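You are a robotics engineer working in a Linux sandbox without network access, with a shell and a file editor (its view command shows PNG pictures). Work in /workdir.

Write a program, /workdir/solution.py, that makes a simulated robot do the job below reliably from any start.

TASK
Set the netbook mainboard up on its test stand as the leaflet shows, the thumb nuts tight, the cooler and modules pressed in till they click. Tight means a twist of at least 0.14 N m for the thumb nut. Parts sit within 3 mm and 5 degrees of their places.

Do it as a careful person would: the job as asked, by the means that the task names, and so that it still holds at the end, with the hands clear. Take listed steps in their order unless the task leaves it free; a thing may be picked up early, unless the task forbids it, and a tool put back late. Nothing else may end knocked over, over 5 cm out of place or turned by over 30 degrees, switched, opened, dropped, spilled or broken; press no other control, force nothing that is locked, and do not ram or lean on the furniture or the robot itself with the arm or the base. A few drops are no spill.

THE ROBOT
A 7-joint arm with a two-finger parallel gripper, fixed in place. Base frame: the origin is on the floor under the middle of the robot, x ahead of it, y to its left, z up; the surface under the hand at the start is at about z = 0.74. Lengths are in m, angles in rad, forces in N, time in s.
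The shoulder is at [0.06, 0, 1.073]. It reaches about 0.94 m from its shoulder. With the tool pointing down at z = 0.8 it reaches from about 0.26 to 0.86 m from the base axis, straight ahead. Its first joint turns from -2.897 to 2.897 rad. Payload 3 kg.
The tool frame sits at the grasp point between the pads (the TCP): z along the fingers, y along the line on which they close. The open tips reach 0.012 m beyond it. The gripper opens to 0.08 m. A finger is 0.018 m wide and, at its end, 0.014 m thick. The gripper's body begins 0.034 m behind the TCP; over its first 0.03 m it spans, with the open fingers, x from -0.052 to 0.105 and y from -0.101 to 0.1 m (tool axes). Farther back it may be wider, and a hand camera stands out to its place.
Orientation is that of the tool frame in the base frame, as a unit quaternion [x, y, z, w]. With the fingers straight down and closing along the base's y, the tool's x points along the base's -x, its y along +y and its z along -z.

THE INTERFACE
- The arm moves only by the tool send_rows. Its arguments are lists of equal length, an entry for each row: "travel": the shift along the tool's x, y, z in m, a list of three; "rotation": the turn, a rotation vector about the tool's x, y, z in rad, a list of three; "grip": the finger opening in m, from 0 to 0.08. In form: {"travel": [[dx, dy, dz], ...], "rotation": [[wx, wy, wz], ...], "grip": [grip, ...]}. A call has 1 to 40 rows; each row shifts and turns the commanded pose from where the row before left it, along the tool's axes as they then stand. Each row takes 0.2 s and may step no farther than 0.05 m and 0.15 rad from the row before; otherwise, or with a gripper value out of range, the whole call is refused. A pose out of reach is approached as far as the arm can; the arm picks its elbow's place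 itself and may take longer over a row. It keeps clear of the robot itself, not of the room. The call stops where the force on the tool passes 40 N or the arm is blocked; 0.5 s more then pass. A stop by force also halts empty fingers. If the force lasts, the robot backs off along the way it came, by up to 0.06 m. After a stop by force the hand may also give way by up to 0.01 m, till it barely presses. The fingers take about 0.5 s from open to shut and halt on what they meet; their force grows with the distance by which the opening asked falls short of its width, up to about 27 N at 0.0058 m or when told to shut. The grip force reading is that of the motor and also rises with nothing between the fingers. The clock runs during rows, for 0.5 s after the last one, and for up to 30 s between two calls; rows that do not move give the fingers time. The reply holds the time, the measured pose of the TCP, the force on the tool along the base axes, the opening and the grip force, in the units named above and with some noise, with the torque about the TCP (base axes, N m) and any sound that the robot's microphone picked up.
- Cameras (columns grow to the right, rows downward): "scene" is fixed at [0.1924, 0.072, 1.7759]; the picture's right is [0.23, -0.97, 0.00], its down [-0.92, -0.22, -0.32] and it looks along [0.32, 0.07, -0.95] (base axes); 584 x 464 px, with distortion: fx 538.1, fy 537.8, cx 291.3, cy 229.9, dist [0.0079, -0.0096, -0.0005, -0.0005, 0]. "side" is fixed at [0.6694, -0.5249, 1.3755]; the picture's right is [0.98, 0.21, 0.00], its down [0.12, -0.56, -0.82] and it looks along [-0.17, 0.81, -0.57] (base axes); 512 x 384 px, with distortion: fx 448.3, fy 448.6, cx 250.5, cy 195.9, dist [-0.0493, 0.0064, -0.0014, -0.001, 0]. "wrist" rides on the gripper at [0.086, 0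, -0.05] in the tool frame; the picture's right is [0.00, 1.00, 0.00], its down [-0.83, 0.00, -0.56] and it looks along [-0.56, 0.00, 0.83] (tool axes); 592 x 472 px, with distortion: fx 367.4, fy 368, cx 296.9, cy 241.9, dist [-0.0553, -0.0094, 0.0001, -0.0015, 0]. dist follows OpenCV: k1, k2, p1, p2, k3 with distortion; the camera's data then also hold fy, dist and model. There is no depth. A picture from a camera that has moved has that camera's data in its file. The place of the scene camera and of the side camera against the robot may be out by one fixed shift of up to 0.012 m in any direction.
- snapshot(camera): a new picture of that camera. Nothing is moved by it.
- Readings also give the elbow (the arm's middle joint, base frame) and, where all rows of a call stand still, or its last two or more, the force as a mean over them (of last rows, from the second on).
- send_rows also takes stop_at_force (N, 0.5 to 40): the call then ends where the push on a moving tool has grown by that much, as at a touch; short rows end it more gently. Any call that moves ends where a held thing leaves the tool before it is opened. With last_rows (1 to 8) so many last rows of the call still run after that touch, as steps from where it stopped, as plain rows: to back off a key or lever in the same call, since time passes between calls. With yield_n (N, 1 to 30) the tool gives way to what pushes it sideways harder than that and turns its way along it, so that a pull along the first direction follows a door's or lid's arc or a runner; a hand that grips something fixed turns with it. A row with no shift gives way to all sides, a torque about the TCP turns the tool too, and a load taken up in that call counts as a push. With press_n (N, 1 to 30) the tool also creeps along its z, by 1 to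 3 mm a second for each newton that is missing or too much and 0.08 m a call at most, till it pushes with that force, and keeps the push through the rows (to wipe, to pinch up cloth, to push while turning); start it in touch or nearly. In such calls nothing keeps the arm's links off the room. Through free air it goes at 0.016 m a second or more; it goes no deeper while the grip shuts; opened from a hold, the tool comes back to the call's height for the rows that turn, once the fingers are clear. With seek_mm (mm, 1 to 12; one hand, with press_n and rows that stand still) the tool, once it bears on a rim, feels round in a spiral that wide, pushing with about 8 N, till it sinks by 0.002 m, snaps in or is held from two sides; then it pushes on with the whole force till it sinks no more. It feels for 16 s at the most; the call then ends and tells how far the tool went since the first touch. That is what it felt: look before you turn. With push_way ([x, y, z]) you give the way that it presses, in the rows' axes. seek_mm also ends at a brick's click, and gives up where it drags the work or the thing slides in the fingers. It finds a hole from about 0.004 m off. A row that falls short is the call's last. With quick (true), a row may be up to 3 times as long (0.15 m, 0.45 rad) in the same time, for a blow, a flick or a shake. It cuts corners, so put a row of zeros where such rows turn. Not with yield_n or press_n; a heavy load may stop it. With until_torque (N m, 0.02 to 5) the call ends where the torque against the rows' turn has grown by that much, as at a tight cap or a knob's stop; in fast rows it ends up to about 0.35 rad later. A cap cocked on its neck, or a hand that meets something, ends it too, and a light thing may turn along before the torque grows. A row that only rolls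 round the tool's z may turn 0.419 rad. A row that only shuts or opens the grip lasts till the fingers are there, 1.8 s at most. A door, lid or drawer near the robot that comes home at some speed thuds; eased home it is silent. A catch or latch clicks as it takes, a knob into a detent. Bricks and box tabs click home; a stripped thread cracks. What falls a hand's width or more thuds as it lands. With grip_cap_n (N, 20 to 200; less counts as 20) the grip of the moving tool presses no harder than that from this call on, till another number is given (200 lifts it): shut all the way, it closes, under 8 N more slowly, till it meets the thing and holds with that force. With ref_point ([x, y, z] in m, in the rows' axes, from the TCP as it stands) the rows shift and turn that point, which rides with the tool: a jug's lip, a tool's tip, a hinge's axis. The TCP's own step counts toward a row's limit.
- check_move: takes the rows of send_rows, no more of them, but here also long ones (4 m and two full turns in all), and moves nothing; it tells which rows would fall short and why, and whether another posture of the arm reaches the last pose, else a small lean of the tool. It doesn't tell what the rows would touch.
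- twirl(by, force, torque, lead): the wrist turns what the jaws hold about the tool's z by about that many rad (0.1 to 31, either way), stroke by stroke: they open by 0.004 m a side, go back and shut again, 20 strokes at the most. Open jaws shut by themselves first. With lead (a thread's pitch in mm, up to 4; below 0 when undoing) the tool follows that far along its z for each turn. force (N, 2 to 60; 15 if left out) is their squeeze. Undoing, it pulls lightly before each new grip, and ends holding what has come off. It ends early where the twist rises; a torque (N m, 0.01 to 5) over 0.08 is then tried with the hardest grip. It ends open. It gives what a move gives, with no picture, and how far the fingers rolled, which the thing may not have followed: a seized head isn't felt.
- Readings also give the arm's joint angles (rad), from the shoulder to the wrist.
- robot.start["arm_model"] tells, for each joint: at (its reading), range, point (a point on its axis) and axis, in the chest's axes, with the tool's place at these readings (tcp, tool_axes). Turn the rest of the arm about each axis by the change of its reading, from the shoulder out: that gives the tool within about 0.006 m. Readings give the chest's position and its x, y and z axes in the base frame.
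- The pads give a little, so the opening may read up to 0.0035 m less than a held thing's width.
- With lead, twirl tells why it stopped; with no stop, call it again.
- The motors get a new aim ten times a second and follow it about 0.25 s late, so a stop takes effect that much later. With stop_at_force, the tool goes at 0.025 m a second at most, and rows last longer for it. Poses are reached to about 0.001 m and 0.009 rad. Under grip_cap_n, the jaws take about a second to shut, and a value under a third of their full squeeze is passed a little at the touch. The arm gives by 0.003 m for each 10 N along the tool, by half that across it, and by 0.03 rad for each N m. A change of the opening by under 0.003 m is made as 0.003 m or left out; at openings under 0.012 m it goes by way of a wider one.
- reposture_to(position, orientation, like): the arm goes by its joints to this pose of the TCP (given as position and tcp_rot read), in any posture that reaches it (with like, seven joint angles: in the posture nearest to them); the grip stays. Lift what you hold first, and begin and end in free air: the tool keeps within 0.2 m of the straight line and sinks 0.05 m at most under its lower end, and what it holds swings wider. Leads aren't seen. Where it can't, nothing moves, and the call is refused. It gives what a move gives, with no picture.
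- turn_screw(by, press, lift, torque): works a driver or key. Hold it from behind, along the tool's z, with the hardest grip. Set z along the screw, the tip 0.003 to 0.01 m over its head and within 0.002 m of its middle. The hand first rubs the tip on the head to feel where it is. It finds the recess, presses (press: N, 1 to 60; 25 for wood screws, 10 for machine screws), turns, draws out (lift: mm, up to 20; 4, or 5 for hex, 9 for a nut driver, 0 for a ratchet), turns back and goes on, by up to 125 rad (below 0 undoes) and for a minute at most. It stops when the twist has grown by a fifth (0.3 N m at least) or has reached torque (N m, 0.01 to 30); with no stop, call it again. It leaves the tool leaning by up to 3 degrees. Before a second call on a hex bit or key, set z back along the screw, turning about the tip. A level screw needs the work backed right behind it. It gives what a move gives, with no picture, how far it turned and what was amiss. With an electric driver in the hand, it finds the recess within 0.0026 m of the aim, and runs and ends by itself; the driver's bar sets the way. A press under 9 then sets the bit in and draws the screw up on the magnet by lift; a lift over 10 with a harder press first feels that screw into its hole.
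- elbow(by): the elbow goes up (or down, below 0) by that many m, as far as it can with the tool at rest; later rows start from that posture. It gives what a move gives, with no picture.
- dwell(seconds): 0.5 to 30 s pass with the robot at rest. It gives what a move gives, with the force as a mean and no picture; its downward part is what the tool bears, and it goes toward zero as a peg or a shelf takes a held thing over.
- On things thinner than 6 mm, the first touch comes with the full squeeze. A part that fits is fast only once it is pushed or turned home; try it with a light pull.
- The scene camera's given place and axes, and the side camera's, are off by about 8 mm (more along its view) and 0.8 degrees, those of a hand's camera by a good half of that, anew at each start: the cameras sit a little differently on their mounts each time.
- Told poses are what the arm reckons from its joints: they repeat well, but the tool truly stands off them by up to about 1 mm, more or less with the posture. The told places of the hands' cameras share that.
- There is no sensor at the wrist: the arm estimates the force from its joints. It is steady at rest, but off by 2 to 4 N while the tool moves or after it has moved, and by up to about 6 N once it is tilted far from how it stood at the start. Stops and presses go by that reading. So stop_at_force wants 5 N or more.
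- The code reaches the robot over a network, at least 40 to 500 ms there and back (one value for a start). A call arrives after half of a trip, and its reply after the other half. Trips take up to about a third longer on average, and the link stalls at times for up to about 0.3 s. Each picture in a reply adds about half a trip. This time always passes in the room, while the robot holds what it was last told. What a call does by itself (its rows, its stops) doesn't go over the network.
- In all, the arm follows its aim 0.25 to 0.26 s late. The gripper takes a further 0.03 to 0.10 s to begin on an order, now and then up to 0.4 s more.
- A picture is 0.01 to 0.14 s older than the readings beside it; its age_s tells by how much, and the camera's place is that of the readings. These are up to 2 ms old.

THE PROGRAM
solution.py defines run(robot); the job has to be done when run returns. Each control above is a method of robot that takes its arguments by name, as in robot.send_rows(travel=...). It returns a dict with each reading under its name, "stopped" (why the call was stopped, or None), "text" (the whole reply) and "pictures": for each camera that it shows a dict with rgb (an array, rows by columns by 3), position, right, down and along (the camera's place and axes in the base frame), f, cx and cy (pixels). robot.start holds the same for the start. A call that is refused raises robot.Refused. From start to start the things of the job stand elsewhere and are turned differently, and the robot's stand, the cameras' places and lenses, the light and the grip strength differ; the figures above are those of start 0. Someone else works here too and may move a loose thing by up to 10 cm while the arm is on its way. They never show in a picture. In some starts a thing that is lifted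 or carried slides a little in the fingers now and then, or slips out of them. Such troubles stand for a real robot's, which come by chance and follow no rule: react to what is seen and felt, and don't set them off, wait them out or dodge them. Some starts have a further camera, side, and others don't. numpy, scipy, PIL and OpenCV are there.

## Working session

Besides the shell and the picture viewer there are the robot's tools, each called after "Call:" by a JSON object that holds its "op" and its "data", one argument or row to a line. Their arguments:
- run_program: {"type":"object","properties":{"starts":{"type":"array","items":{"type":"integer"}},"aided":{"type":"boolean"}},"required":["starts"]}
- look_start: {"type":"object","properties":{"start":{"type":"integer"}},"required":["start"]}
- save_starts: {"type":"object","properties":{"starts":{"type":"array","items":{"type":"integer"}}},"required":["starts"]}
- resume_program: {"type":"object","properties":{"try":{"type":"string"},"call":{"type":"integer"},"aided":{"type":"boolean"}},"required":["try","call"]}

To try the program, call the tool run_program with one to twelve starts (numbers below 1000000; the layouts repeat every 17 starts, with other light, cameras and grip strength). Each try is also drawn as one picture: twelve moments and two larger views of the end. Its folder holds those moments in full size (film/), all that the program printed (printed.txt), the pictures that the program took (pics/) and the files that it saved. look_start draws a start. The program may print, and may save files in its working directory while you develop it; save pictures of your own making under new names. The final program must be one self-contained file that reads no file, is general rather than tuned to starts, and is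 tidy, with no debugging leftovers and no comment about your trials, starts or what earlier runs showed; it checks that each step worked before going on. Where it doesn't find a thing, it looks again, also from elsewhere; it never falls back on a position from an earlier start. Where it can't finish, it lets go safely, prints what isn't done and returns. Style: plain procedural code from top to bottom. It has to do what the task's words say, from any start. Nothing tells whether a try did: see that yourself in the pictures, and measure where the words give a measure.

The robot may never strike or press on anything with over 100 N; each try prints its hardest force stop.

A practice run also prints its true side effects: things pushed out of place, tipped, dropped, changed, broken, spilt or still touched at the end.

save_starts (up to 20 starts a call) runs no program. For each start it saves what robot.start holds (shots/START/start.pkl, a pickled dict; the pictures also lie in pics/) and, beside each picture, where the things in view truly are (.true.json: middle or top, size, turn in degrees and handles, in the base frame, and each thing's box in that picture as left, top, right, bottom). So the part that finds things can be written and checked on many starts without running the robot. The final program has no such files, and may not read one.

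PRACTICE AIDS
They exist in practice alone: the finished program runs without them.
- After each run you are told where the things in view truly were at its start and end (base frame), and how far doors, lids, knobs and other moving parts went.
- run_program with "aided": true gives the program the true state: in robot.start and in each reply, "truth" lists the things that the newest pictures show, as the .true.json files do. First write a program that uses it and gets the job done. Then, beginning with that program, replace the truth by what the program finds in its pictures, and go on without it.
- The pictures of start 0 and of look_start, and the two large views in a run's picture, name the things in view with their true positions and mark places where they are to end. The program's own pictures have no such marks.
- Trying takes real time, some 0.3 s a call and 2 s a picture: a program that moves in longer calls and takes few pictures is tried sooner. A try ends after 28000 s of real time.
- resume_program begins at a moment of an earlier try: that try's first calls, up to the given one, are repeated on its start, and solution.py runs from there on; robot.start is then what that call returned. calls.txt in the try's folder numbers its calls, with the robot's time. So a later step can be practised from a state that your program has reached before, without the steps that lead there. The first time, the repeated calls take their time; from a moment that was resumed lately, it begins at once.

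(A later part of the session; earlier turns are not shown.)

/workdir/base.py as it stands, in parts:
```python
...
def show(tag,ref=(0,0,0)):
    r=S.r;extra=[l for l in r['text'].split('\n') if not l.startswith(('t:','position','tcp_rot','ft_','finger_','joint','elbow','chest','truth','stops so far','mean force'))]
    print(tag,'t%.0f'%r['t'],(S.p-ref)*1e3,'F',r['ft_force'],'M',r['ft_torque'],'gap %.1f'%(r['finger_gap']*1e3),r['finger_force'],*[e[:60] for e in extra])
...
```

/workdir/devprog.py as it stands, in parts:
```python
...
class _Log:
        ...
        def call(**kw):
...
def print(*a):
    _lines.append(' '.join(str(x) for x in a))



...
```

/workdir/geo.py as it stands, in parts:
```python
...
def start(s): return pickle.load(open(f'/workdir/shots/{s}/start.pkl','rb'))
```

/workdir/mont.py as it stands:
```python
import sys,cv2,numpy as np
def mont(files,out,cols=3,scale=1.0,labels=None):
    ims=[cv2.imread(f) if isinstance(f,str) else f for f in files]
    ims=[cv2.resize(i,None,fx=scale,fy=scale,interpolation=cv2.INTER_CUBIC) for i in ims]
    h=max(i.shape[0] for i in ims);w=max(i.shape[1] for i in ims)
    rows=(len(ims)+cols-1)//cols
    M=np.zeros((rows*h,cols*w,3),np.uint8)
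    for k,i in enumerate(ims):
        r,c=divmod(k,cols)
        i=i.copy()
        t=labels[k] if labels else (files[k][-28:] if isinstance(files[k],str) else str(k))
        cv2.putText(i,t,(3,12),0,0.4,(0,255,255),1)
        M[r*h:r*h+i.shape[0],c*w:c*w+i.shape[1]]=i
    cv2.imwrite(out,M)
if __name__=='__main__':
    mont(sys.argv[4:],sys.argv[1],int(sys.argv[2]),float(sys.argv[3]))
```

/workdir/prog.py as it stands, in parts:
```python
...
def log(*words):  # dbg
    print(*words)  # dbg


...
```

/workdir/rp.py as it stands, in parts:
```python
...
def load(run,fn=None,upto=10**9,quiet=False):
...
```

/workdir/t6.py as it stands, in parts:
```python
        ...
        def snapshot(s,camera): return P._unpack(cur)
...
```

Call:
{"op": "run_program", "data": {
  "starts": [18,19,20,22]
}}

```text
start 18: the program ran to its end; ended at 741 s after 222 calls; force stops 0; side effects: mb nut1 is still touched; picture: runs/015_start18/film.png
truly, at the start (base frame, m): nylon spacer middle [0.23, 0.382, 0.746], turned -150.0 degrees; nylon spacer middle [0.45, 0.494, 0.746], turned 152.0 degrees; nylon spacer middle [0.561, 0.391, 0.746], turned -26.0 degrees; nylon spacer middle [0.219, 0.428, 0.746], turned -114.0 degrees; netbook mainboard middle [0.371, 0.449, 0.769], turned -45.0 degrees; thumb nut middle [0.473, 0.384, 0.746], turned 45.0 degrees; thumb nut middle [0.462, 0.04, 0.746], turned -28.0 degrees; thumb nut middle [0.787, 0.048, 0.746], turned 144.0 degrees; thumb nut middle [0.904, 0.148, 0.746], turned 140.0 degrees; copper heat sink middle [0.576, 0.003, 0.751], turned 81.0 degrees; clip-on fan middle [0.638, -0.035, 0.747], turned 29.0 degrees; memory module middle [0.735, 0.166, 0.759], turned -131.0 degrees; memory module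 middle [0.712, 0.139, 0.759], turned -131.0 degrees; drive card middle [0.668, 0.128, 0.765], turned -41.0 degrees; radio card middle [0.707, 0.094, 0.759], turned -41.0 degrees; fault code display middle [0.644, 0.101, 0.761], turned -41.0 degrees
truly, at the end (base frame, m): nylon spacer middle [0.544, 0.196, 0.754], turned 148.0 degrees; netbook mainboard middle [0.528, 0.272, 0.767], turned -45.0 degrees; thumb nut middle [0.603, 0.255, 0.768], turned 48.0 degrees; thumb nut middle [0.599, 0.256, 0.823], turned -33.0 degrees; thumb nut middle [0.787, 0.048, 0.746], turned 144.0 degrees; thumb nut middle [0.904, 0.148, 0.746], turned 140.0 degrees; copper heat sink middle [0.576, 0.003, 0.751], turned 81.0 degrees; clip-on fan middle [0.638, -0.035, 0.747], turned 29.0 degrees; memory module middle [0.735, 0.166, 0.759], turned -131.0 degrees; memory module middle [0.712, 0.139, 0.759], turned -131.0 degrees; drive card middle [0.668, 0.128, 0.765], turned -41.0 degrees; radio card middle [0.707, 0.094, 0.759], turned -41.0 degrees; fault code display middle [0.644, 0.101, 0.761], turned -41.0 degrees; boot stick middle [0.685, 0.068, 0.767], turned -131.0 degrees; clock battery middle [0.643, 0.06, 0.758], turned -131.0 degrees; large foam holder middle [0.69, 0.114, 0.745], turned -41.0 degrees
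the nut did not go home
the nut did not go home
Not finished: the nut did not go home
Not finished: the nut did not go home

start 19: the program ran to its end; ended at 889 s after 244 calls; force stops 0; side effects: mb nut3 is still touched; picture: runs/015_start19/film.png
truly, at the start (base frame, m): nylon spacer middle [0.579, 0.645, 0.746], turned -56.0 degrees; nylon spacer middle [0.333, 0.305, 0.746], turned 55.0 degrees; nylon spacer middle [0.528, 0.133, 0.746], turned 63.0 degrees; nylon spacer middle [0.494, 0.582, 0.746], turned -89.0 degrees; netbook mainboard middle [0.406, 0.405, 0.769], turned -14.0 degrees; thumb nut middle [0.471, 0.267, 0.746], turned 169.0 degrees; thumb nut middle [0.687, 0.412, 0.746], turned -81.0 degrees; thumb nut middle [0.672, 0.081, 0.746], turned -98.0 degrees; thumb nut middle [0.567, 0.224, 0.746], turned 135.0 degrees; copper heat sink middle [0.709, 0.027, 0.751], turned -93.0 degrees; clip-on fan middle [0.608, 0.137, 0.747], turned 76.0 degrees; memory module middle [0.808, 0.233, 0.759], turned -134.0 degrees; memory module middle [0.783, 0.207, 0.759], turned -134.0 degrees; drive card middle [0.738, 0.198, 0.765], turned -44.0 degrees; radio card middle [0.776, 0.163, 0.759], turned -44.0 degrees; fault code display middle [0.714, 0.172, 0.761], turned -44.0 degrees
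truly, at the end (base frame, m): nylon spacer middle [0.521, 0.36, 0.754], turned -58.0 degrees; nylon spacer middle [0.614, 0.266, 0.754], turned 41.0 degrees; nylon spacer middle [0.674, 0.326, 0.754], turned 80.0 degrees; nylon spacer middle [0.581, 0.42, 0.754], turned -96.0 degrees; netbook mainboard middle [0.598, 0.343, 0.767], turned -45.0 degrees; thumb nut middle [0.581, 0.419, 0.768], turned -141.0 degrees; thumb nut middle [0.674, 0.326, 0.768], turned -128.0 degrees; thumb nut middle [0.672, 0.081, 0.746], turned -98.0 degrees; thumb nut middle [0.615, 0.263, 0.816], turned 163.0 degrees; copper heat sink middle [0.709, 0.027, 0.751], turned -93.0 degrees; clip-on fan middle [0.608, 0.137, 0.747], turned 76.0 degrees; memory module middle [0.808, 0.233, 0.759], turned -134.0 degrees; memory module middle [0.783, 0.207, 0.759], turned -134.0 degrees; drive card middle [0.738, 0.198, 0.765], turned -44.0 degrees; radio card middle [0.776, 0.163, 0.759], turned -44.0 degrees; fault code display middle [0.714, 0.172, 0.761], turned -44.0 degrees
the nut did not go home
Not finished: the nut did not go home
Not finished: the nut did not go home

start 20: the program ran to its end; ended at 129 s after 83 calls; force stops 0; side effects: mb spacer2 is still touched; picture: runs/015_start20/film.png
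truly, at the start (base frame, m): nylon spacer middle [0.305, 0.314, 0.746], turned -171.0 degrees; nylon spacer middle [0.251, 0.414, 0.746], turned -2.0 degrees; nylon spacer middle [0.431, 0.51, 0.746], turned 86.0 degrees; nylon spacer middle [0.203, 0.403, 0.746], turned -113.0 degrees; netbook mainboard middle [0.363, 0.459, 0.769], turned -42.0 degrees; thumb nut middle [0.62, 0.407, 0.746], turned 77.0 degrees; thumb nut middle [0.571, 0.105, 0.746], turned -137.0 degrees; thumb nut middle [0.629, 0.021, 0.746], turned 4.0 degrees; thumb nut middle [0.366, 0.216, 0.746], turned 28.0 degrees; copper heat sink middle [0.396, 0.307, 0.751], turned 102.0 degrees; clip-on fan middle [0.738, 0.06, 0.747], turned -6.0 degrees; memory module middle [0.761, 0.242, 0.759], turned -154.0 degrees; memory module middle [0.729, 0.226, 0.759], turned -154.0 degrees; drive card middle [0.684, 0.234, 0.765], turned -64.0 degrees; radio card middle [0.707, 0.187, 0.759], turned -64.0 degrees; fault code display middle [0.652, 0.218, 0.761], turned -64.0 degrees
truly, at the end (base frame, m): nylon spacer middle [0.305, 0.314, 0.746], turned -171.0 degrees; nylon spacer middle [0.251, 0.414, 0.746], turned -2.0 degrees; nylon spacer middle [0.592, 0.32, 0.826], turned 65.0 degrees; nylon spacer middle [0.203, 0.403, 0.746], turned -113.0 degrees; netbook mainboard middle [0.363, 0.459, 0.769], turned -42.0 degrees; thumb nut middle [0.62, 0.407, 0.746], turned 77.0 degrees; thumb nut middle [0.571, 0.105, 0.746], turned -137.0 degrees; thumb nut middle [0.629, 0.021, 0.746], turned 4.0 degrees; thumb nut middle [0.366, 0.216, 0.746], turned 28.0 degrees; copper heat sink middle [0.396, 0.307, 0.751], turned 102.0 degrees; clip-on fan middle [0.738, 0.06, 0.747], turned -6.0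 degrees; memory module middle [0.761, 0.242, 0.759], turned -154.0 degrees; memory module middle [0.729, 0.226, 0.759], turned -154.0 degrees; drive card middle [0.684, 0.234, 0.765], turned -64.0 degrees; radio card middle [0.707, 0.187, 0.759], turned -64.0 degrees; fault code display middle [0.652, 0.218, 0.761], turned -64.0 degrees
the spacer did not go home
Not finished: the spacer did not go home
Not finished: the spacer did not go home

start 22: the program ran to its end; ended at 535 s after 325 calls; force stops 0; side effects: none; picture: runs/015_start22/film.png
truly, at the start (base frame, m): nylon spacer middle [0.335, 0.223, 0.746], turned 83.0 degrees; nylon spacer middle [0.474, 0.415, 0.746], turned 156.0 degrees; nylon spacer middle [0.304, 0.394, 0.746], turned -129.0 degrees; nylon spacer middle [0.363, 0.263, 0.746], turned -49.0 degrees; netbook mainboard middle [0.407, 0.484, 0.769], turned -45.0 degrees; thumb nut middle [0.411, 0.316, 0.746], turned 21.0 degrees; thumb nut middle [0.552, 0.048, 0.746], turned -41.0 degrees; thumb nut middle [0.643, -0.033, 0.746], turned 121.0 degrees; thumb nut middle [0.573, -0.017, 0.746], turned 90.0 degrees; copper heat sink middle [0.829, 0.147, 0.751], turned 5.0 degrees; clip-on fan middle [0.732, 0.018, 0.747], turned 122.0 degrees; memory module middle [0.763, 0.224, 0.759], turned -135.0 degrees; memory module middle [0.738, 0.199, 0.759], turned -135.0 degrees; drive card middle [0.693, 0.191, 0.765], turned -46.0 degrees; radio card middle [0.73, 0.154, 0.759], turned -45.0 degrees; fault code display middle [0.667, 0.166, 0.761], turned -45.0 degrees
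truly, at the end (base frame, m): nylon spacer middle [0.58, 0.231, 0.754], turned 32.0 degrees; nylon spacer middle [0.638, 0.291, 0.754], turned -160.0 degrees; nylon spacer middle [0.486, 0.324, 0.754], turned -135.0 degrees; nylon spacer middle [0.546, 0.384, 0.754], turned -63.0 degrees; netbook mainboard middle [0.456, 0.417, 0.765], turned -45.0 degrees; thumb nut middle [0.411, 0.316, 0.746], turned 21.0 degrees; thumb nut middle [0.552, 0.048, 0.746], turned -41.0 degrees; thumb nut middle [0.643, -0.033, 0.746], turned 121.0 degrees; thumb nut middle [0.573, -0.017, 0.746], turned 90.0 degrees; copper heat sink middle [0.829, 0.147, 0.751], turned 5.0 degrees; clip-on fan middle [0.732, 0.018, 0.747], turned 122.0 degrees; memory module middle [0.763, 0.224, 0.759], turned -135.0 degrees; memory module middle [0.738, 0.199, 0.759], turned -135.0 degrees; drive card middle [0.693, 0.191, 0.765], turned -46.0 degrees; radio card middle [0.73, 0.154, 0.759], turned -45.0 degrees; fault code display middle [0.667, 0.166, 0.761], turned -45.0 degrees
the fingers missed the board
the fingers missed the board
the fingers missed the board
the fingers missed the board
the board is not where it was
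Not finished: the board is not fitted
Not finished: the board is not fitted
```

```bash
cd /workdir && for s in 18 19; do echo == $s; grep -v '^elbow' runs/015_start$s/out.txt | awk '/^board/{f=1} f' | cut -c1-170 | head -75; done
```

```text
== 18
board t 202 call 128
  sight board [ 0.1 -0.6 -0.1  0.   0.   0. ] fit 0.52
  grasp tilt 0.0 spin -0.14 open 48 direct True q [0.74, 0.396, 0.183, 2.236, -0.154, 0.522, 0.251]
  close [-0.2 -0.1 -0.1  0.   0.   0.1] fit 0.49 tool [-0.7  0.2 -0. ]
  gap 41.3 [-0.1 -0.7 -0.3 -0.   0.3  0.2]
  hold near [ 0.4  0.6 -0.4 -0.2 -0.  -0.1] 0.48 far [ 0.4  0.7 -0.5 -0.2  0.  -0.1] 0.48
  lower (0, 0) err [-0.2 -0.3] end [ 0.5  0.3 -0.5] F [0.1, 0.5, 2.1] True
  seated [ 0.7  0.7  0.  -0.  -0.2 -0. ] fit 0.52
nut t 231 call 147
  sight nut [ 0.3  0.1  0.1  0.   0.  -0. ] fit 0.52
  grasp tilt 0.0 spin -1.53 open 32 direct True q [0.869, 0.431, -0.113, 2.171, 0.086, 0.536, 1.475]
  close [ 0.  -0.1 -0.2  0.   0.   0.3] fit 0.50 tool [-0.3 -0.  -0.2]
  gap 19.2 [ 0.4  0.   0.  -0.1 -0.4  0.3]
  hold near [ 0.2  0.1  0.2 -0.  -0.6 -0. ] 0.53 far [ 0.1  0.1  0.2 -0.  -0.7 -0. ] 0.53
  lower (0, 0) err [-0.5  0.4] end [-0.1 -0.4  4.1] F [0.5, 0.5, 0.4] True
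  twirl [ 0.3 -1.3 21.6] None None
  twirl [ 0.5 -0.1 19. ] None None
  twirl [ 0.2 -1.2 19.4] None None
  twirl [ 0.2 -0.8 19.7] None None
  twirl [ 0.2 -1.6 20. ] None None
  twirl [ 0.4 -1.9 21.2] None None
  seated [-0.  -0.5  0.1 -0.2 -0.1  0. ] fit 0.54
the nut did not go home
  leaflet [-73. 181.  -7.] -1.0 match 0.49 fit 0.41
  rack [227.   8.  -8.] 4.0 match 0.85 fit 0.44
  heat sink [ 223. -151.   -7.] 126.0 match 0.91 fit 0.65
  fan [ 295. -134.   -8.] 163.0 match 0.72 fit 0.37
  nut [ 118. -206.   -8.] 177.0 match 0.94 fit 0.46
  nut [355. 182.  -8.] 165.0 match 0.93 fit 0.42
  nut [342.  29.  -8.] 177.0 match 0.93 fit 0.44
  nut [-185.   46.   -8.] 177.0 match 0.72 fit 0.15
  nut [-185.   -3.   -8.] 177.0 match 0.69 fit 0.15
  nut [-185.   20.   -8.] 93.0 match 0.84 fit 0.12
nut t 687 call 190
  sight nut [ 0.4  0.3  0.   0.   0.  -0. ] fit 0.51
  grasp tilt 0.0 spin -0.15 open 32 direct True q [0.337, 0.115, -0.218, 2.716, 0.091, 0.305, 0.084]
  close [-0.1  0.1 -0.2  0.   0.  -0.4] fit 0.49 tool [-0.7  0.9  0.6]
  gap 19.0 [ 0.3  0.3  0.3 -0.2  0.3 -0.3]
  hold near [ 0.1  0.2 -0.3  0.  -0.4 -0. ] 0.48 far [ 0.3  0.2 -0.5 -0.  -0.4 -0. ] 0.48
  lower (0, 0) err [-0.6 -0.8] end [ 1.1  0.5 12. ] F [2.2, -0.8, 0.3] True
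  lower (1.2, 0) err [0.7 0.1] end [-0.7 -0.  12. ] F [-0.4, -0.1, 0.5] True
  lower (-1.2, 0) err [0.1 0.1] end [-0.1 -0.1 12. ] F [0.1, 0.8, 0.9] True
  lower (0, 1.2) err [-0.3 -0. ] end [ 0.2  0.  11.2] F [1.6, 1.2, -0.5] True
  lower (0, -1.2) err [ 0.  -0.3] end [ 0.3  0.4 10.5] F [-0.2, 0.3, 0.1] True
  lower (2.4, 0) err [-0.3  0. ] end [ 0.2 -0.1 10.3] F [0.5, 0.3, 2.8] True
  lower (-2.4, 0) err [ 0.4 -0.4] end [-0.2  0.3 10.3] F [1.5, -0.6, -0.5] True
the nut did not go home
Not finished: the nut did not go home
== 19
board t 264 call 150
  sight board [-0.5  0.1 -0.2  0.   0.   0. ] fit 0.48
  grasp tilt 0.0 spin 0.49 open 48 direct True q [0.932, 0.379, -0.091, 2.257, 0.066, 0.506, -0.534]
  close [ 0.1 -0.1 -0.   0.   0.   0. ] fit 0.45 tool [-0.3 -0.1 -1.2]
  gap 41.1 [-0.  -0.6 -1.  -0.1  0.1  0. ]
  hold near [ 0.   0.1 -0.3  0.   0.1  0. ] 0.44 far [ 0.   0.1 -0.3  0.   0.1  0. ] 0.44
  lower (0, 0) err [-0.1  0.2] end [ 0.8 -0.2 -0.6] F [-1.0, 0.9, 2.2] False
  seated [ 0.7  0.4 -0.5 -0.2 -0.   0. ] fit 0.46
nut t 296 call 169
  sight nut [0.2 0.3 0.1 0.  0.  0. ] fit 0.45
  grasp tilt 0.0 spin 0.25 open 32 direct True q [0.691, 0.939, -0.157, 1.257, 0.152, 0.965, -0.326]
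  close [-0.1  0.2 -0.   0.   0.   0.1] fit 0.46 tool [0.3 0.2 0. ]
  gap 18.9 [-0.  -0.2 -0.1 -0.1  0.1  0.1]
  hold near [ 0.   0.2  0.1 -0.  -0.2  0. ] 0.45 far [-0.1  0.2  0.2 -0.  -0.3  0. ] 0.45
  lower (0, 0) err [-0.3  0.3] end [0.2 0.3 4.6] F [0.4, 1.4, 0.4] True
  twirl [ 0.1 -0.  20.7] None None
  twirl [-0.1 -0.3 18.5] the twist at the wrist rose to the torque asked for None
  seated [ 0.9  0.6  0.3  0.  -0.1 -0. ] fit 0.46
nut t 471 call 189
  sight nut [-0.3  0.5  0.1  0.   0.  -0. ] fit 0.47
  grasp tilt 0.0 spin 0.21 open 32 direct True q [0.396, 0.281, 0.166, 2.435, -0.119, 0.424, -0.124]
  close [-0.5  0.1  0.5  0.   0.   0.2] fit 0.49 tool [-0.2  0.3 -0.3]
  gap 18.9 [-0.8  0.1  0.  -0.2  0.1  0.2]
  hold near [ 0.  -0.2  0.3 -0.  -0.2 -0. ] 0.43 far [-0.5 -0.2  0.6  0.  -0.8 -0. ] 0.43
  lower (0, 0) err [-0.  -0.1] end [-0.3 -0.6  4.3] F [-0.5, 1.6, 0.3] True
  twirl [-0.3 -0.2 20.6] None None
  twirl [-0.1 -0.3 18.2] None None
  twirl [-0.2 -0.9 18.6] None None
  twirl [-0.  -0.4 18.7] None None
  twirl [-0.3 -0.4 19.4] the twist at the wrist rose to the torque asked for None
  seated [-0.1  0.9  0.2 -0.  -0.1  0. ] fit 0.47
nut t 834 call 210
  sight nut [0.1 0.1 0.1 0.  0.  0. ] fit 0.48
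  grasp tilt 0.0 spin 0.42 open 32 direct True q [0.213, 0.415, 0.194, 2.204, -0.152, 0.531, -0.318]
  close [-0.2  0.6  0.6  0.   0.  -0.3] fit 0.51 tool [-0.3  0.3 -0.7]
  gap 18.9 [-0.2  0.9 -0.3  0.  -0.  -0.3]
  hold near [ 0.9 -0.2 -0.1  0.   0.1 -0. ] 0.50 far [ 1.7 -0.2 -0.4 -0.1 -0.7 -0. ] 0.53
  lower (0, 0) err [-0.1 -0.1] end [0.1 0.2 5.6] F [-0.2, 5.5, -1.1] True
  lower (1.2, 0) err [-0.1  1.2] end [ 0.1 -0.2  6.7] F [0.0, 2.4, 0.3] True
  lower (-1.2, 0) err [-0.2 -0.3] end [0.4 0.4 8.3] F [-0.7, 1.6, 0.4] True
  lower (0, 1.2) err [0.9 0.5] end [1.1 0.7 8.4] F [4.6, 3.0, -0.5] True
  lower (0, -1.2) err [ 1.1 -0.2] end [-1.1  0.3  8.4] F [-0.3, 2.0, 0.3] True
  lower (2.4, 0) err [-0.1  0.9] end [ 0.1 -1.   8.9] F [0.5, 1.8, 0.4] True
  lower (-2.4, 0) err [-0.3 -0.3] end [ 0.5  0.4 10.7] F [-0.7, 1.7, -0.8] True
the nut did not go home
Not finished: the nut did not go home
```

```bash
cd /workdir && for s in 20; do echo == $s; grep -v '^elbow' runs/015_start$s/out.txt | cut -c1-170 | head -40; done;  grep -v '^elbow' runs/015_start22/out.txt | awk '/^board/{f=1} f' | grep -v match| cut -c1-170 | head -40
```

```text
== 20
stand [522.6 338.8 747.7] -45.39 [ 0.5  0.   0.3 -1.6 -1.   7.2] 13 48 0.4 1.5
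  leaflet [ -1. 199.  -8.] 1.0 match 0.55 fit 0.36
  board [-199.  -29.   15.] 3.0 match 0.71 fit 0.39
  rack [215.  35.  -8.] -19.0 match 0.82 fit 0.35
  heat sink [ -67. -113.   -8.] 147.0 match 0.84 fit 0.51
  fan [349. -44.  -8.] 129.0 match 0.61 fit 0.32
  nut [ 200. -132.   -8.] 102.0 match 0.94 fit 0.38
  nut [ -24. -200.   -8.] 177.0 match 0.93 fit 0.35
  nut [ 20. 116.  -9.] 165.0 match 0.93 fit 0.35
  nut [ 301. -149.   -8.] 177.0 match 0.93 fit 0.46
  spacer [-186.   55.   -8.] 141.0 match 0.86 fit 0.43
  spacer [-136. -174.   -8.] 90.0 match 0.85 fit 0.43
  spacer [-244. -142.   -8.] 90.0 match 0.82 fit 0.42
  spacer [-271. -183.   -8.] 90.0 match 0.81 fit 0.45
spacer t 63 call 51
  sight spacer [-0.3 -0.2  0.   0.   0.   0. ] fit 0.50
  grasp tilt 0.0 spin -0.06 open 24 direct True q [0.991, 0.583, -0.054, 1.902, 0.038, 0.66, 0.037]
  close [ 0.3 -0.5 -0.9  0.   0.   0.2] fit 0.43 tool [-0.6  1.8 -0.4]
  gap 11.8 [ 0.2 -0.2 -1.3 -0.1  0.2  0.4]
  hold near [ 0.2 -0.   0.   0.  -0.1 -0. ] 0.10 far [-7.4 -0.  -9.3  0.   1.4  0. ] 0.30
  lower (0, 0) err [-0.8  0.2] end [ 1.   0.1 27. ] F [1.9, -0.4, 2.4] True
  lower (1.2, 0) err [0.1 0. ] end [ 0.2  0.3 26.3] F [1.3, -0.6, 0.5] True
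  lower (-1.2, 0) err [0.6 0.2] end [-0.3  0.3  6.6] F [0.7, -1.4, 1.6] True
  lower (0, 1.2) err [-0.4  0.1] end [ 0.4 -0.1 25.6] F [-0.1, -0.9, -0.5] True
  lower (0, -1.2) err [-0.2 -0.2] end [-0.1 -0.1 25. ] F [0.7, -0.5, -0.4] True
  lower (2.4, 0) err [0.6 0.4] end [-0.7 -0.4 25.3] F [0.3, 0.0, -0.5] True
  lower (-2.4, 0) err [-0.9 -0.4] end [-0.4 -0.2  6.7] F [1.7, 0.0, 0.1] True
the spacer did not go home
Not finished: the spacer did not go home
board t 263 call 165
  sight board [ 0.3 -0.4 -0.   0.   0.  -0. ] fit 0.52
  grasp tilt 0.0 spin -0.13 open 48 direct True q [0.717, 0.504, 0.202, 2.051, -0.18, 0.599, 0.258]
  close [-0.1  0.   0.   0.   0.   0.1] fit 0.49 tool [-0.5 -0.8 -0.7]
  gap 41.0 [-0.  -0.5 -0.9 -0.2  0.1  0. ]
the board slipped out of the fingers
board t 299 call 193
  sight board [-4.2 -1.6  0.4  0.   0.  -0.8] fit 0.27
  sight board [ 0.8 -0.2  0.5  0.   0.  -0.1] fit 0.27
  grasp tilt 0.0 spin 0.04 open 48 direct True q [0.86, 0.449, -0.052, 2.131, 0.045, 0.562, -0.073]
  close [ 0.   0.  -0.1  0.   0.   0.1] fit 0.21 tool [-1.1  1.3 -0.7]
the fingers missed the board
board t 338 call 217
  sight board [-0.1 -1.4 -0.6  0.   0.  -2. ] fit 0.28
  grasp tilt 0.0 spin 0.02 open 48 direct True q [1.087, 0.466, -0.288, 2.128, 0.239, 0.578, -0.229]
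  close [-0.   0.  -0.2  0.   0.  -0.1] fit 0.22 tool [2.  0.7 0.5]
the fingers missed the board
board t 386 call 239
  sight board [ 0.7 -3.3 -0.4  0.   0.  -4.7] fit 0.27
  sight board [-0.1 -0.  -0.6  0.   0.  -0.4] fit 0.27
  grasp tilt 0.0 spin -0.03 open 48 direct True q [0.831, 0.445, -0.044, 2.136, 0.045, 0.555, 0.0]
  close [ 0.   0.  -0.1  0.   0.  -0. ] fit 0.21 tool [-0.2  0.8 -0.9]
the fingers missed the board
board t 452 call 275
  sight board [10.2 -1.6 -0.2  0.   0.  -2. ] fit 0.26
  sight board [ 0.7  0.4 -0.4  0.   0.   0.2] fit 0.27
  grasp tilt 0.0 spin -0.03 open 48 direct True q [0.682, 0.45, 0.099, 2.135, -0.086, 0.559, 0.098]
  close [ 0.1 -0.1  0.1  0.   0.  -0.2] fit 0.22 tool [-0.3  0.5 -0.6]
the fingers missed the board
board t 498 call 305
  sight board [ 9.8 -0.2 -0.2  0.   0.  -0.9] fit 0.24
the board is not where it was
Not finished: the board is not fitted
```

```bash
cd /workdir && cat > show.py <<'E'
import pickle,sys,numpy as np
L=pickle.load(open(f'runs/{sys.argv[1]}/log.pkl','rb'))
a,b=int(sys.argv[2]),int(sys.argv[3])
for i,(n,kw,r) in enumerate(L):
    if i<a or i>b: continue
    if n=='snapshot': print(i,n); continue
    print(i,n[:5],len(kw.get('travel',[])),*[f'{k[:4]}={v}' for k,v in kw.items() if k not in('travel','rotation','grip')],r['t'],(np.array(r['position'])*1e3).round(1),'g%.1f'%(r['finger_gap']*1e3),r['finger_force'],r['ft_force'],r['ft_torque'] if len(sys.argv)>4 else '',(r['stopped'] or '')[:60],r.get('heard') or '')
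E
python3 - <<'E'
import pickle
for s in (18,19):
    L=pickle.load(open(f'runs/015_start{s}/log.pkl','rb'))
    for i,(n,kw,r) in enumerate(L):
        if n=='twirl':
            print(s,i,{k:v for k,v in r.items() if k not in('text','pictures','chest position','chest axes','joint angles','elbow','tcp_rot')})
    if s==18: print([r['text'] for n,kw,r in L if n=='twirl'][2])
E
python3 show.py 015_start22 165 180
```

```text
18 162 {'stopped': None, 't': 323.4, 'position': [0.6031, 0.2546, 0.7836], 'ft_force': [-0.2, -0.7, 0.7], 'mean force': [-0.28, -0.59, 0.68], 'ft_torque': [0.01, -0.09, 0.11], 'finger_gap': 0.0309, 'finger_force': 0.1, 'fingers rolled': 19.897, 'strokes': 7}
18 163 {'stopped': None, 't': 390.5, 'position': [0.6033, 0.2558, 0.781], 'ft_force': [2.7, -1.1, 0.1], 'mean force': [2.61, -1.18, 0.17], 'ft_torque': [-0.06, 0.24, -0.07], 'finger_gap': 0.03, 'finger_force': 0.1, 'fingers rolled': 18.85, 'strokes': 7}
18 164 {'stopped': None, 't': 453.5, 'position': [0.603, 0.2547, 0.7814], 'ft_force': [1.4, 0.4, -0.3], 'mean force': [1.39, 0.54, -0.26], 'ft_torque': [-0.05, -0.12, 0.19], 'finger_gap': 0.0301, 'finger_force': 0.1, 'fingers rolled': 15.708, 'strokes': 6}
18 165 {'stopped': None, 't': 516.4, 'position': [0.603, 0.2551, 0.7817], 'ft_force': [1.7, 0.2, 1.0], 'mean force': [1.8, 0.26, 0.95], 'ft_torque': [-0.06, 0.16, 0.24], 'finger_gap': 0.0301, 'finger_force': 0.1, 'fingers rolled': 15.708, 'strokes': 6}
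18 166 {'stopped': None, 't': 591.3, 'position': [0.603, 0.2543, 0.782], 'ft_force': [2.8, -1.1, -0.2], 'mean force': [2.73, -1.21, -0.23], 'ft_torque': [0.19, 0.31, 0.17], 'finger_gap': 0.0309, 'finger_force': 0.0, 'fingers rolled': 11.938, 'strokes': 9}
18 167 {'stopped': None, 't': 656.0, 'position': [0.6032, 0.254, 0.7832], 'ft_force': [1.6, 0.9, 1.0], 'mean force': [1.5, 1.02, 1.0], 'ft_torque': [-0.04, 0.13, 0.03], 'finger_gap': 0.0309, 'finger_force': 0.1, 'fingers rolled': 16.232, 'strokes': 6}
t: 453.5
position: [0.603, 0.2547, 0.7814]
tcp_rot: [0.804, 0.595, 0.001, -0.004]
ft_force: [1.4, 0.4, -0.3]
mean force: [1.39, 0.54, -0.26]
ft_torque: [-0.05, -0.12, 0.19]
finger_gap: 0.0301
finger_force: 0.1
joint angles: [0.777, 0.656, -0.328, 1.991, 0.396, 0.555, 2.04]
elbow: [0.26, 0.1601, 1.2759]
chest position: [-0.0002, 0.0001, 1.0728]
chest axes: [[1.0, 0.0, 0.0], [0.0, 1.0, 0.0], [0.0, 0.0, 1.0]]
fingers rolled: 15.708
strokes: 6
19 185 {'stopped': None, 't': 391.2, 'position': [0.6738, 0.3262, 0.783], 'ft_force': [-0.5, 2.9, -0.8], 'mean force': [-0.57, 2.95, -0.73], 'ft_torque': [-0.29, -0.06, -0.06], 'finger_gap': 0.0306, 'finger_force': 0.0, 'fingers rolled': 20.42, 'strokes': 8}
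19 186 {'stopped': 'the twist at the wrist rose to the torque asked for', 't': 468.6, 'position': [0.6736, 0.3259, 0.7808], 'ft_force': [0.3, 1.4, -0.4], 'mean force': [0.46, 1.47, -0.16], 'ft_torque': [-0.04, 0.15, -0.01], 'finger_gap': 0.0303, 'finger_force': 0.1, 'fingers rolled': 18.186, 'strokes': 8}
19 203 {'stopped': None, 't': 557.8, 'position': [0.5801, 0.4194, 0.7829], 'ft_force': [-0.4, 0.8, 0.6], 'mean force': [-0.18, 1.01, 0.58], 'ft_torque': [0.08, 0.07, 0.12], 'finger_gap': 0.03, 'finger_force': 0.1, 'fingers rolled': 18.85, 'strokes': 7}
19 204 {'stopped': None, 't': 625.2, 'position': [0.5803, 0.4193, 0.7805], 'ft_force': [-0.1, 2.0, -0.2], 'mean force': [-0.06, 1.95, -0.22], 'ft_torque': [-0.05, -0.11, 0.1], 'finger_gap': 0.0306, 'finger_force': 0.0, 'fingers rolled': 18.85, 'strokes': 7}
19 205 {'stopped': None, 't': 709.5, 'position': [0.5802, 0.4187, 0.7809], 'ft_force': [2.0, 1.4, -0.9], 'mean force': [1.33, 1.11, -0.87], 'ft_torque': [-0.2, 0.19, 0.04], 'finger_gap': 0.0801, 'finger_force': 0.0, 'fingers rolled': 12.566, 'strokes': 6}
19 206 {'stopped': None, 't': 776.4, 'position': [0.5804, 0.4192, 0.781], 'ft_force': [0.5, 3.6, -1.1], 'mean force': [0.48, 3.26, -0.6], 'ft_torque': [-0.39, 0.26, 0.2], 'finger_gap': 0.0501, 'finger_force': 0.1, 'fingers rolled': 12.409, 'strokes': 6}
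19 207 {'stopped': 'the twist at the wrist rose to the torque asked for', 't': 832.3, 'position': [0.5801, 0.4192, 0.7817], 'ft_force': [-0.5, 1.6, -1.0], 'mean force': [-0.5, 1.83, -1.1], 'ft_torque': [-0.05, 0.14, 0.06], 'finger_gap': 0.0501, 'finger_force': 0.0, 'fingers rolled': 7.173, 'strokes': 5}
165 send_ 2 264.7 [487.  324.7 833.2] g47.8 0.0 [1.8, -0.3, 0.5]   
166 send_ 5 266.4 [419.3 473.2 832.8] g47.8 0.1 [0.7, 0.6, 1.2]   
167 snapshot
168 send_ 1 267.9 [419.2 472.8 832.9] g47.8 0.0 [0.0, 0.3, 2.0]   
169 send_ 14 stop=8 271.4 [419.8 471.7 778.8] g47.8 0.0 [0.9, 0.0, 1.5]   
170 snapshot
171 send_ 1 273.4 [419.7 471.7 779.1] g41.0 33.2 [0.8, 0.6, 1.2]   
172 send_ 6 275.3 [419.  471.8 790.8] g41.0 33.0 [0.3, 0.1, 0.9]   
173 send_ 4 276.8 [419.4 471.8 836.5] g41.0 33.5 [0.2, 0.5, -0.5]   
174 send_ 7 278.4 [508.1 370.6 835.8] g0.0 23.7 [-0.5, -0.5, 1.5]  stopped in row 5: the held thing left the tool; the commande 
175 send_ 1 279.5 [507.9 371.  835.9] g6.0 0.1 [-0.1, 0.5, -0.1]   
176 send_ 1 280.4 [507.8 371.  835.9] g6.0 0.0 [-0.1, 0.5, -0.2]   
177 send_ 5 282.1 [ 576.8  321.5 1010.3] g6.0 0.1 [-0.3, 0.4, 0.0]   
178 snapshot
179 send_ 7 284.6 [ 392.1  505.6 1010.1] g6.0 0.1 [0.2, -2.0, 2.3]   
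180 elbow 0 by=0.3 285.6 [ 392.3  505.5 1010.2] g6.0 0.0 [1.1, -1.5, 2.1]   
```

```bash
cd /workdir
cat > solution.py <<'E'
import numpy as np
def run(robot):
    def roll(a,g,n=1,**k):
        r=robot.send_rows(travel=[[0,0,0]]*n,rotation=[[0,0,a]]*n,grip=[g]*n,**k);return r
    def nut():
        r=robot.snapshot(camera='wrist')
        return [ (t.get('middle'),t.get('turn')) for t in r['truth'] if 'nut' in str(t.get('name'))][:1] if 'truth' in r else None
    out=[]
    def p(tag,r): out.append('%s q7 %.3f T %s F %s gap %.1f %s %s'%(tag,r['joint angles'][6],r['ft_torque'],r['ft_force'],r['finger_gap']*1e3,r['stopped'] or '',r.get('heard') or ''))
    p('start',robot.start)
    q=robot.start['joint angles'][6]
    n=int(abs(-2-q)/.3)+1
    p('back',roll((-2-q)/n,.03,n))
    for i in range(6): p('free',roll(.05,.03))
    p('shut',roll(0,0))
    r=robot.snapshot(camera='wrist');out.append(str(r.get('truth'))[:1500])
    for i in range(30):
        p('turn',roll(.04,0))
        if i%3==2:
            r=robot.snapshot(camera='wrist');out.append(str([t for t in r['truth'] if 'nut' in str(t)])[:330])
    p('open',roll(0,.03))
    for i in range(3): p('free',roll(.05,.03))
    open('out.txt','w').write('\n'.join(out))
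E
```

```text
(no output)
```

Call:
{"op": "resume_program", "data": {
  "try": "015_start19",
  "call": 186,
  "aided": true
}}

```text
start 19: the program ran to its end; ended at 520 s after 53 calls; force stops 0; side effects: none; picture: runs/016_start19/film.png
truly, at the start (base frame, m): nylon spacer middle [0.579, 0.645, 0.746], turned -56.0 degrees; nylon spacer middle [0.333, 0.305, 0.746], turned 55.0 degrees; nylon spacer middle [0.528, 0.133, 0.746], turned 63.0 degrees; nylon spacer middle [0.494, 0.582, 0.746], turned -89.0 degrees; netbook mainboard middle [0.406, 0.405, 0.769], turned -14.0 degrees; thumb nut middle [0.471, 0.267, 0.746], turned 169.0 degrees; thumb nut middle [0.687, 0.412, 0.746], turned -81.0 degrees; thumb nut middle [0.672, 0.081, 0.746], turned -98.0 degrees; thumb nut middle [0.567, 0.224, 0.746], turned 135.0 degrees; copper heat sink middle [0.709, 0.027, 0.751], turned -93.0 degrees; clip-on fan middle [0.608, 0.137, 0.747], turned 76.0 degrees; memory module middle [0.808, 0.233, 0.759], turned -134.0 degrees; memory module middle [0.783, 0.207, 0.759], turned -134.0 degrees; drive card middle [0.738, 0.198, 0.765], turned -44.0 degrees; radio card middle [0.776, 0.163, 0.759], turned -44.0 degrees; fault code display middle [0.714, 0.172, 0.761], turned -44.0 degrees
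truly, at the end (base frame, m): nylon spacer middle [0.521, 0.36, 0.754], turned -58.0 degrees; nylon spacer middle [0.614, 0.266, 0.754], turned 41.0 degrees; nylon spacer middle [0.674, 0.326, 0.754], turned 80.0 degrees; nylon spacer middle [0.581, 0.42, 0.754], turned -96.0 degrees; netbook mainboard middle [0.598, 0.343, 0.767], turned -45.0 degrees; thumb nut middle [0.471, 0.267, 0.746], turned 169.0 degrees; thumb nut middle [0.674, 0.326, 0.768], turned -133.0 degrees; thumb nut middle [0.672, 0.081, 0.746], turned -98.0 degrees; thumb nut middle [0.567, 0.224, 0.746], turned 135.0 degrees; copper heat sink middle [0.709, 0.027, 0.751], turned -93.0 degrees; clip-on fan middle [0.608, 0.137, 0.747], turned 76.0 degrees; memory module middle [0.808, 0.233, 0.759], turned -134.0 degrees; memory module middle [0.783, 0.207, 0.759], turned -134.0 degrees; drive card middle [0.738, 0.198, 0.765], turned -44.0 degrees; radio card middle [0.776, 0.163, 0.759], turned -44.0 degrees; fault code display middle [0.714, 0.172, 0.761], turned -44.0 degrees
```

```bash
cd /workdir && cut -c1-420 runs/016_start19/out.txt
```

```text
start q7 1.388 T [-0.04, 0.15, -0.01] F [0.3, 1.4, -0.4] gap 30.3 the twist at the wrist rose to the torque asked for 
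back q7 -1.597 T [-0.24, -0.05, -0.06] F [-0.6, 2.2, 0.0] gap 30.3  
free q7 -1.548 T [-0.22, -0.1, 0.0] F [-0.9, 1.4, 0.6] gap 30.3  
free q7 -1.503 T [-0.11, 0.12, 0.0] F [1.1, 1.1, 0.3] gap 30.3  
free q7 -1.461 T [-0.18, -0.11, -0.11] F [-0.9, 1.7, 0.0] gap 30.3  
free q7 -1.417 T [0.02, 0.09, -0.11] F [0.8, 0.2, -0.6] gap 30.3  
free q7 -1.365 T [-0.12, -0.2, -0.14] F [-2.3, 1.9, 0.7] gap 30.3  
free q7 -1.326 T [0.03, -0.15, -0.14] F [-0.3, 1.0, 0.2] gap 30.3  
shut q7 -1.328 T [0.01, -0.21, -0.07] F [-0.9, 0.7, 0.2] gap 18.3  
[{'name': 'nylon spacer', 'centre': [0.521, 0.36, 0.754], 'size': [0.013, 0.012, 0.012], 'yaw': -58.0, 'tilt': 0, 'foot_top_z': [0.748, 0.76]}, {'name': 'nylon spacer', 'centre': [0.614, 0.266, 0.754], 'size': [0.013, 0.012, 0.012], 'yaw': 41.0, 'tilt': 0, 'foot_top_z': [0.748, 0.76]}, {'name': 'nylon spacer', 'centre': [0.674, 0.326, 0.754], 'size': [0.013, 0.012, 0.012], 'yaw': 80.0, 'tilt': 0, 'foot_top_z': [0.748
turn q7 -1.300 T [0.09, 0.13, 0.26] F [-0.1, 0.0, 0.2] gap 18.3  
turn q7 -1.264 T [-0.01, 0.23, 0.13] F [0.1, 1.6, 0.2] gap 18.6  
turn q7 -1.225 T [-0.03, -0.04, 0.19] F [0.2, 2.2, -1.0] gap 18.6  
[{'name': 'thumb nut', 'centre': [0.471, 0.267, 0.746], 'size': [0.02, 0.019, 0.013], 'yaw': 169.0, 'tilt': 0, 'foot_top_z': [0.74, 0.753]}, {'name': 'thumb nut', 'centre': [0.674, 0.326, 0.768], 'size': [0.02, 0.019, 0.013], 'yaw': -129.0, 'tilt': 0, 'foot_top_z': [0.762, 0.775]}, {'name': 'thumb nut', 'centre': [0.672, 0.081, 
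turn q7 -1.190 T [-0.09, 0.01, 0.31] F [-1.5, 1.8, 0.5] gap 18.6  
turn q7 -1.152 T [0.01, 0.05, 0.16] F [-0.8, 1.0, -0.9] gap 18.9  
turn q7 -1.121 T [0.09, 0.01, 0.06] F [0.1, 1.3, -0.5] gap 18.9  
[{'name': 'thumb nut', 'centre': [0.471, 0.267, 0.746], 'size': [0.02, 0.019, 0.013], 'yaw': 169.0, 'tilt': 0, 'foot_top_z': [0.74, 0.753]}, {'name': 'thumb nut', 'centre': [0.674, 0.326, 0.768], 'size': [0.02, 0.019, 0.013], 'yaw': -130.0, 'tilt': 0, 'foot_top_z': [0.762, 0.775]}, {'name': 'thumb nut', 'centre': [0.672, 0.081, 
turn q7 -1.084 T [-0.13, 0.04, 0.18] F [-1.6, 0.6, 0.8] gap 18.9  
turn q7 -1.045 T [-0.27, 0.21, 0.16] F [0.2, 1.9, 0.6] gap 18.6  
turn q7 -1.009 T [-0.33, 0.28, 0.07] F [1.4, 2.4, -0.1] gap 18.6  
[{'name': 'thumb nut', 'centre': [0.471, 0.267, 0.746], 'size': [0.02, 0.019, 0.013], 'yaw': 169.0, 'tilt': 0, 'foot_top_z': [0.74, 0.753]}, {'name': 'thumb nut', 'centre': [0.674, 0.326, 0.768], 'size': [0.02, 0.019, 0.013], 'yaw': -130.0, 'tilt': 0, 'foot_top_z': [0.762, 0.775]}, {'name': 'thumb nut', 'centre': [0.672, 0.081, 
turn q7 -0.976 T [-0.29, 0.27, 0.0] F [0.6, 1.1, 0.6] gap 18.6  
turn q7 -0.937 T [-0.17, 0.06, -0.01] F [0.3, 1.8, -1.2] gap 18.3  
turn q7 -0.899 T [-0.15, 0.05, -0.04] F [0.6, 2.5, -0.2] gap 18.3  
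[{'name': 'thumb nut', 'centre': [0.471, 0.267, 0.746], 'size': [0.02, 0.019, 0.013], 'yaw': 169.0, 'tilt': 0, 'foot_top_z': [0.74, 0.753]}, {'name': 'thumb nut', 'centre': [0.674, 0.326, 0.768], 'size': [0.02, 0.019, 0.013], 'yaw': -130.0, 'tilt': 0, 'foot_top_z': [0.762, 0.775]}, {'name': 'thumb nut', 'centre': [0.672, 0.081, 
turn q7 -0.866 T [-0.24, 0.04, 0.13] F [-0.8, 2.7, 0.0] gap 18.3  
turn q7 -0.836 T [-0.21, 0.1, 0.25] F [-0.4, 2.1, -0.7] gap 18.0  
turn q7 -0.801 T [-0.14, -0.03, 0.41] F [-0.3, 2.3, 0.0] gap 18.0  
[{'name': 'thumb nut', 'centre': [0.471, 0.267, 0.746], 'size': [0.02, 0.019, 0.013], 'yaw': 169.0, 'tilt': 0, 'foot_top_z': [0.74, 0.753]}, {'name': 'thumb nut', 'centre': [0.674, 0.326, 0.768], 'size': [0.02, 0.019, 0.013], 'yaw': -130.0, 'tilt': 0, 'foot_top_z': [0.762, 0.775]}, {'name': 'thumb nut', 'centre': [0.672, 0.081, 
turn q7 -0.764 T [-0.04, 0.23, 0.32] F [1.0, 1.2, -0.3] gap 18.3  
turn q7 -0.733 T [0.02, 0.32, 0.34] F [1.0, 1.0, 0.1] gap 18.3  
turn q7 -0.695 T [-0.1, 0.15, 0.37] F [-0.1, 1.8, -0.2] gap 18.3  
[{'name': 'thumb nut', 'centre': [0.471, 0.267, 0.746], 'size': [0.02, 0.019, 0.013], 'yaw': 169.0, 'tilt': 0, 'foot_top_z': [0.74, 0.753]}, {'name': 'thumb nut', 'centre': [0.674, 0.326, 0.768], 'size': [0.02, 0.019, 0.013], 'yaw': -132.0, 'tilt': 0, 'foot_top_z': [0.762, 0.775]}, {'name': 'thumb nut', 'centre': [0.672, 0.081, 
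turn q7 -0.660 T [-0.07, 0.18, 0.32] F [0.5, 1.4, 1.2] gap 18.6  
turn q7 -0.625 T [0.0, 0.08, 0.18] F [1.7, 1.6, 0.8] gap 18.6  
turn q7 -0.586 T [-0.1, -0.02, 0.05] F [0.6, 2.5, 1.3] gap 18.6  
[{'name': 'thumb nut', 'centre': [0.471, 0.267, 0.746], 'size': [0.02, 0.019, 0.013], 'yaw': 169.0, 'tilt': 0, 'foot_top_z': [0.74, 0.753]}, {'name': 'thumb nut', 'centre': [0.674, 0.326, 0.768], 'size': [0.02, 0.019, 0.013], 'yaw': -133.0, 'tilt': 0, 'foot_top_z': [0.762, 0.775]}, {'name': 'thumb nut', 'centre': [0.672, 0.081, 
turn q7 -0.553 T [-0.07, -0.02, 0.17] F [-0.4, 1.6, 2.0] gap 18.9  
turn q7 -0.518 T [-0.01, 0.23, 0.23] F [-0.4, 1.0, 1.1] gap 18.9  
turn q7 -0.480 T [-0.14, 0.17, 0.26] F [-0.7, 1.5, 0.1] gap 18.9  
[{'name': 'thumb nut', 'centre': [0.471, 0.267, 0.746], 'size': [0.02, 0.019, 0.013], 'yaw': 169.0, 'tilt': 0, 'foot_top_z': [0.74, 0.753]}, {'name': 'thumb nut', 'centre': [0.674, 0.326, 0.768], 'size': [0.02, 0.019, 0.013], 'yaw': -133.0, 'tilt': 0, 'foot_top_z': [0.762, 0.775]}, {'name': 'thumb nut', 'centre': [0.672, 0.081, 
turn q7 -0.445 T [-0.14, 0.19, 0.2] F [-1.4, 0.1, 0.0] gap 18.9  
turn q7 -0.405 T [-0.36, 0.02, 0.15] F [-1.0, 1.5, 0.2] gap 18.6  
turn q7 -0.379 T [-0.37, 0.03, 0.02] F [-0.8, 3.0, 0.2] gap 18.6  
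[{'name': 'thumb nut', 'centre': [0.471, 0.267, 0.746], 'size': [0.02, 0.019, 0.013], 'yaw': 169.0, 'tilt': 0, 'foot_top_z': [0.74, 0.753]}, {'name': 'thumb nut', 'centre': [0.674, 0.326, 0.768], 'size': [0.02, 0.019, 0.013], 'yaw': -133.0, 'tilt': 0, 'foot_top_z': [0.762, 0.775]}, {'name': 'thumb nut', 'centre': [0.672, 0.081, 
turn q7 -0.342 T [-0.21, 0.2, -0.12] F [0.7, 2.4, 0.3] gap 18.3  
turn q7 -0.302 T [-0.23, -0.05, -0.12] F [-2.6, 1.6, 0.2] gap 18.3  
turn q7 -0.265 T [-0.28, 0.17, -0.03] F [1.3, 2.1, 0.1] gap 18.3  
[{'name': 'thumb nut', 'centre': [0.471, 0.267, 0.746], 'size': [0.02, 0.019, 0.013], 'yaw': 169.0, 'tilt': 0, 'foot_top_z': [0.74, 0.753]}, {'name': 'thumb nut', 'centre': [0.674, 0.326, 0.768], 'size': [0.02, 0.019, 0.013], 'yaw': -133.0, 'tilt': 0, 'foot_top_z': [0.762, 0.775]}, {'name': 'thumb nut', 'centre': [0.672, 0.081, 
open q7 -0.264 T [-0.29, 0.12, -0.07] F [0.6, 2.1, 0.3] gap 30.3  
free q7 -0.220 T [-0.21, 0.0, -0.03] F [0.2, 1.8, -1.1] gap 30.3  
free q7 -0.175 T [-0.14, -0.13, -0.04] F [-0.8, 1.8, -0.6] gap 30.3  
free q7 -0.136 T [-0.05, -0.3, 0.04] F [-2.1, 2.5, -1.5] gap 30.3  
```

```bash
cd /workdir && cat > pv.py <<'E'
"pv.py RUN call[,call..] [x0 y0 x1 y1 scale]: logged pictures -> tmp/a.png"
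import pickle,sys,cv2,numpy as np
from mont import mont
def pics(run,calls):
    L=pickle.load(open(f'runs/{run}/log.pkl','rb'))
    return [cv2.imdecode(list(L[c][2]['pictures'].values())[0]['rgb'],1)[...,::-1] for c in calls]
if __name__=='__main__':
    calls=[int(c) for c in sys.argv[2].split(',')]
    ims=pics(sys.argv[1],calls);sc=1
    if len(sys.argv)>3:
        x0,y0,x1,y1=map(int,sys.argv[3:7]);sc=float(sys.argv[7]);ims=[i[y0:y1,x0:x1] for i in ims]
    ims=[(255*(i/255)**.7).astype(np.uint8) for i in ims]
    mont(ims,'tmp/a.png',min(len(ims),max(1,int(1400/(ims[0].shape[1]*sc)))),sc,[str(c) for c in calls])
E
python3 show.py 015_start20 51 70; python3 - <<'E'
import pickle
for s in (18,19,20,22):
    L=pickle.load(open(f'runs/015_start{s}/log.pkl','rb'))
    print(s,max(r.get('finger_force',0) for n,k,r in L))
E
```

```text
51 send_ 13 75.4 [432.4 508.2 830.6] g24.6 0.1 [0.5, -0.8, 1.6]   
52 snapshot
53 send_ 1 77.3 [429.7 510.7 831. ] g24.6 0.1 [1.1, -1.7, 1.8]   
54 send_ 20 stop=8 81.9 [429.9 511.3 755.1] g24.6 0.1 [1.1, 0.2, 0.2]   
55 snapshot
56 send_ 1 83.3 [429.7 511.1 755.1] g11.8 30.9 [1.2, 0.2, 0.4]   
57 send_ 7 85.3 [429.5 510.9 766.7] g11.8 30.6 [0.4, 1.0, -1.8]   
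58 send_ 5 87.0 [429.  510.5 833.6] g11.8 30.8 [1.0, -1.6, -0.1]   
59 send_ 7 89.0 [601.8 326.2 833.3] g11.8 31.4 [-1.1, 0.9, 0.2]   
60 send_ 10 stop=8 91.7 [602.3 324.8 794.7] g11.8 30.9 [1.6, -0.7, 2.0]   
61 snapshot
62 send_ 6 stop=8 94.0 [596.8 321.3 781.6] g11.8 31.2 [2.1, -0.4, 3.8]   
63 send_ 3 stop=8 95.6 [596.7 321.  781.6] g11.8 30.8 [1.7, -0.5, 2.7]  stopped in row 3: the force on the tool changed by as much a 
64 send_ 24 stop=7 97.2 [596.9 321.3 781.6] g11.8 30.9 [1.9, -0.4, 2.4]  stopped in row 5: the force on the tool changed by as much a 
65 send_ 1 stop=8 98.0 [596.5 321.6 781.6] g11.8 30.9 [0.6, -1.4, 7.0]   
66 send_ 3 stop=8 99.5 [596.8 321.8 781.6] g11.8 31.2 [-1.0, -2.4, 12.0]   
67 send_ 24 stop=7 101.1 [597.1 322.1 780.9] g11.8 31.0 [1.3, -0.6, 0.5]  stopped in row 5: the force on the tool changed by as much a 
68 send_ 1 stop=8 102.0 [593.9 320.1 780.2] g11.8 31.7 [2.4, -0.7, 0.2]   
69 send_ 3 stop=8 103.2 [594.2 320.5 777.3] g11.8 31.4 [1.1, -1.2, 1.1]   
70 send_ 20 stop=7 107.3 [594.5 321.  761.2] g11.8 31.0 [0.7, -1.4, 1.6]  stopped in row 17: the force on the tool changed by as much  
18 27.7
19 37.0
20 31.7
22 33.6
```

```bash
cd /workdir && python3 pv.py 015_start20 55,61 200 280 400 472 3
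```

```text
(no output)
```

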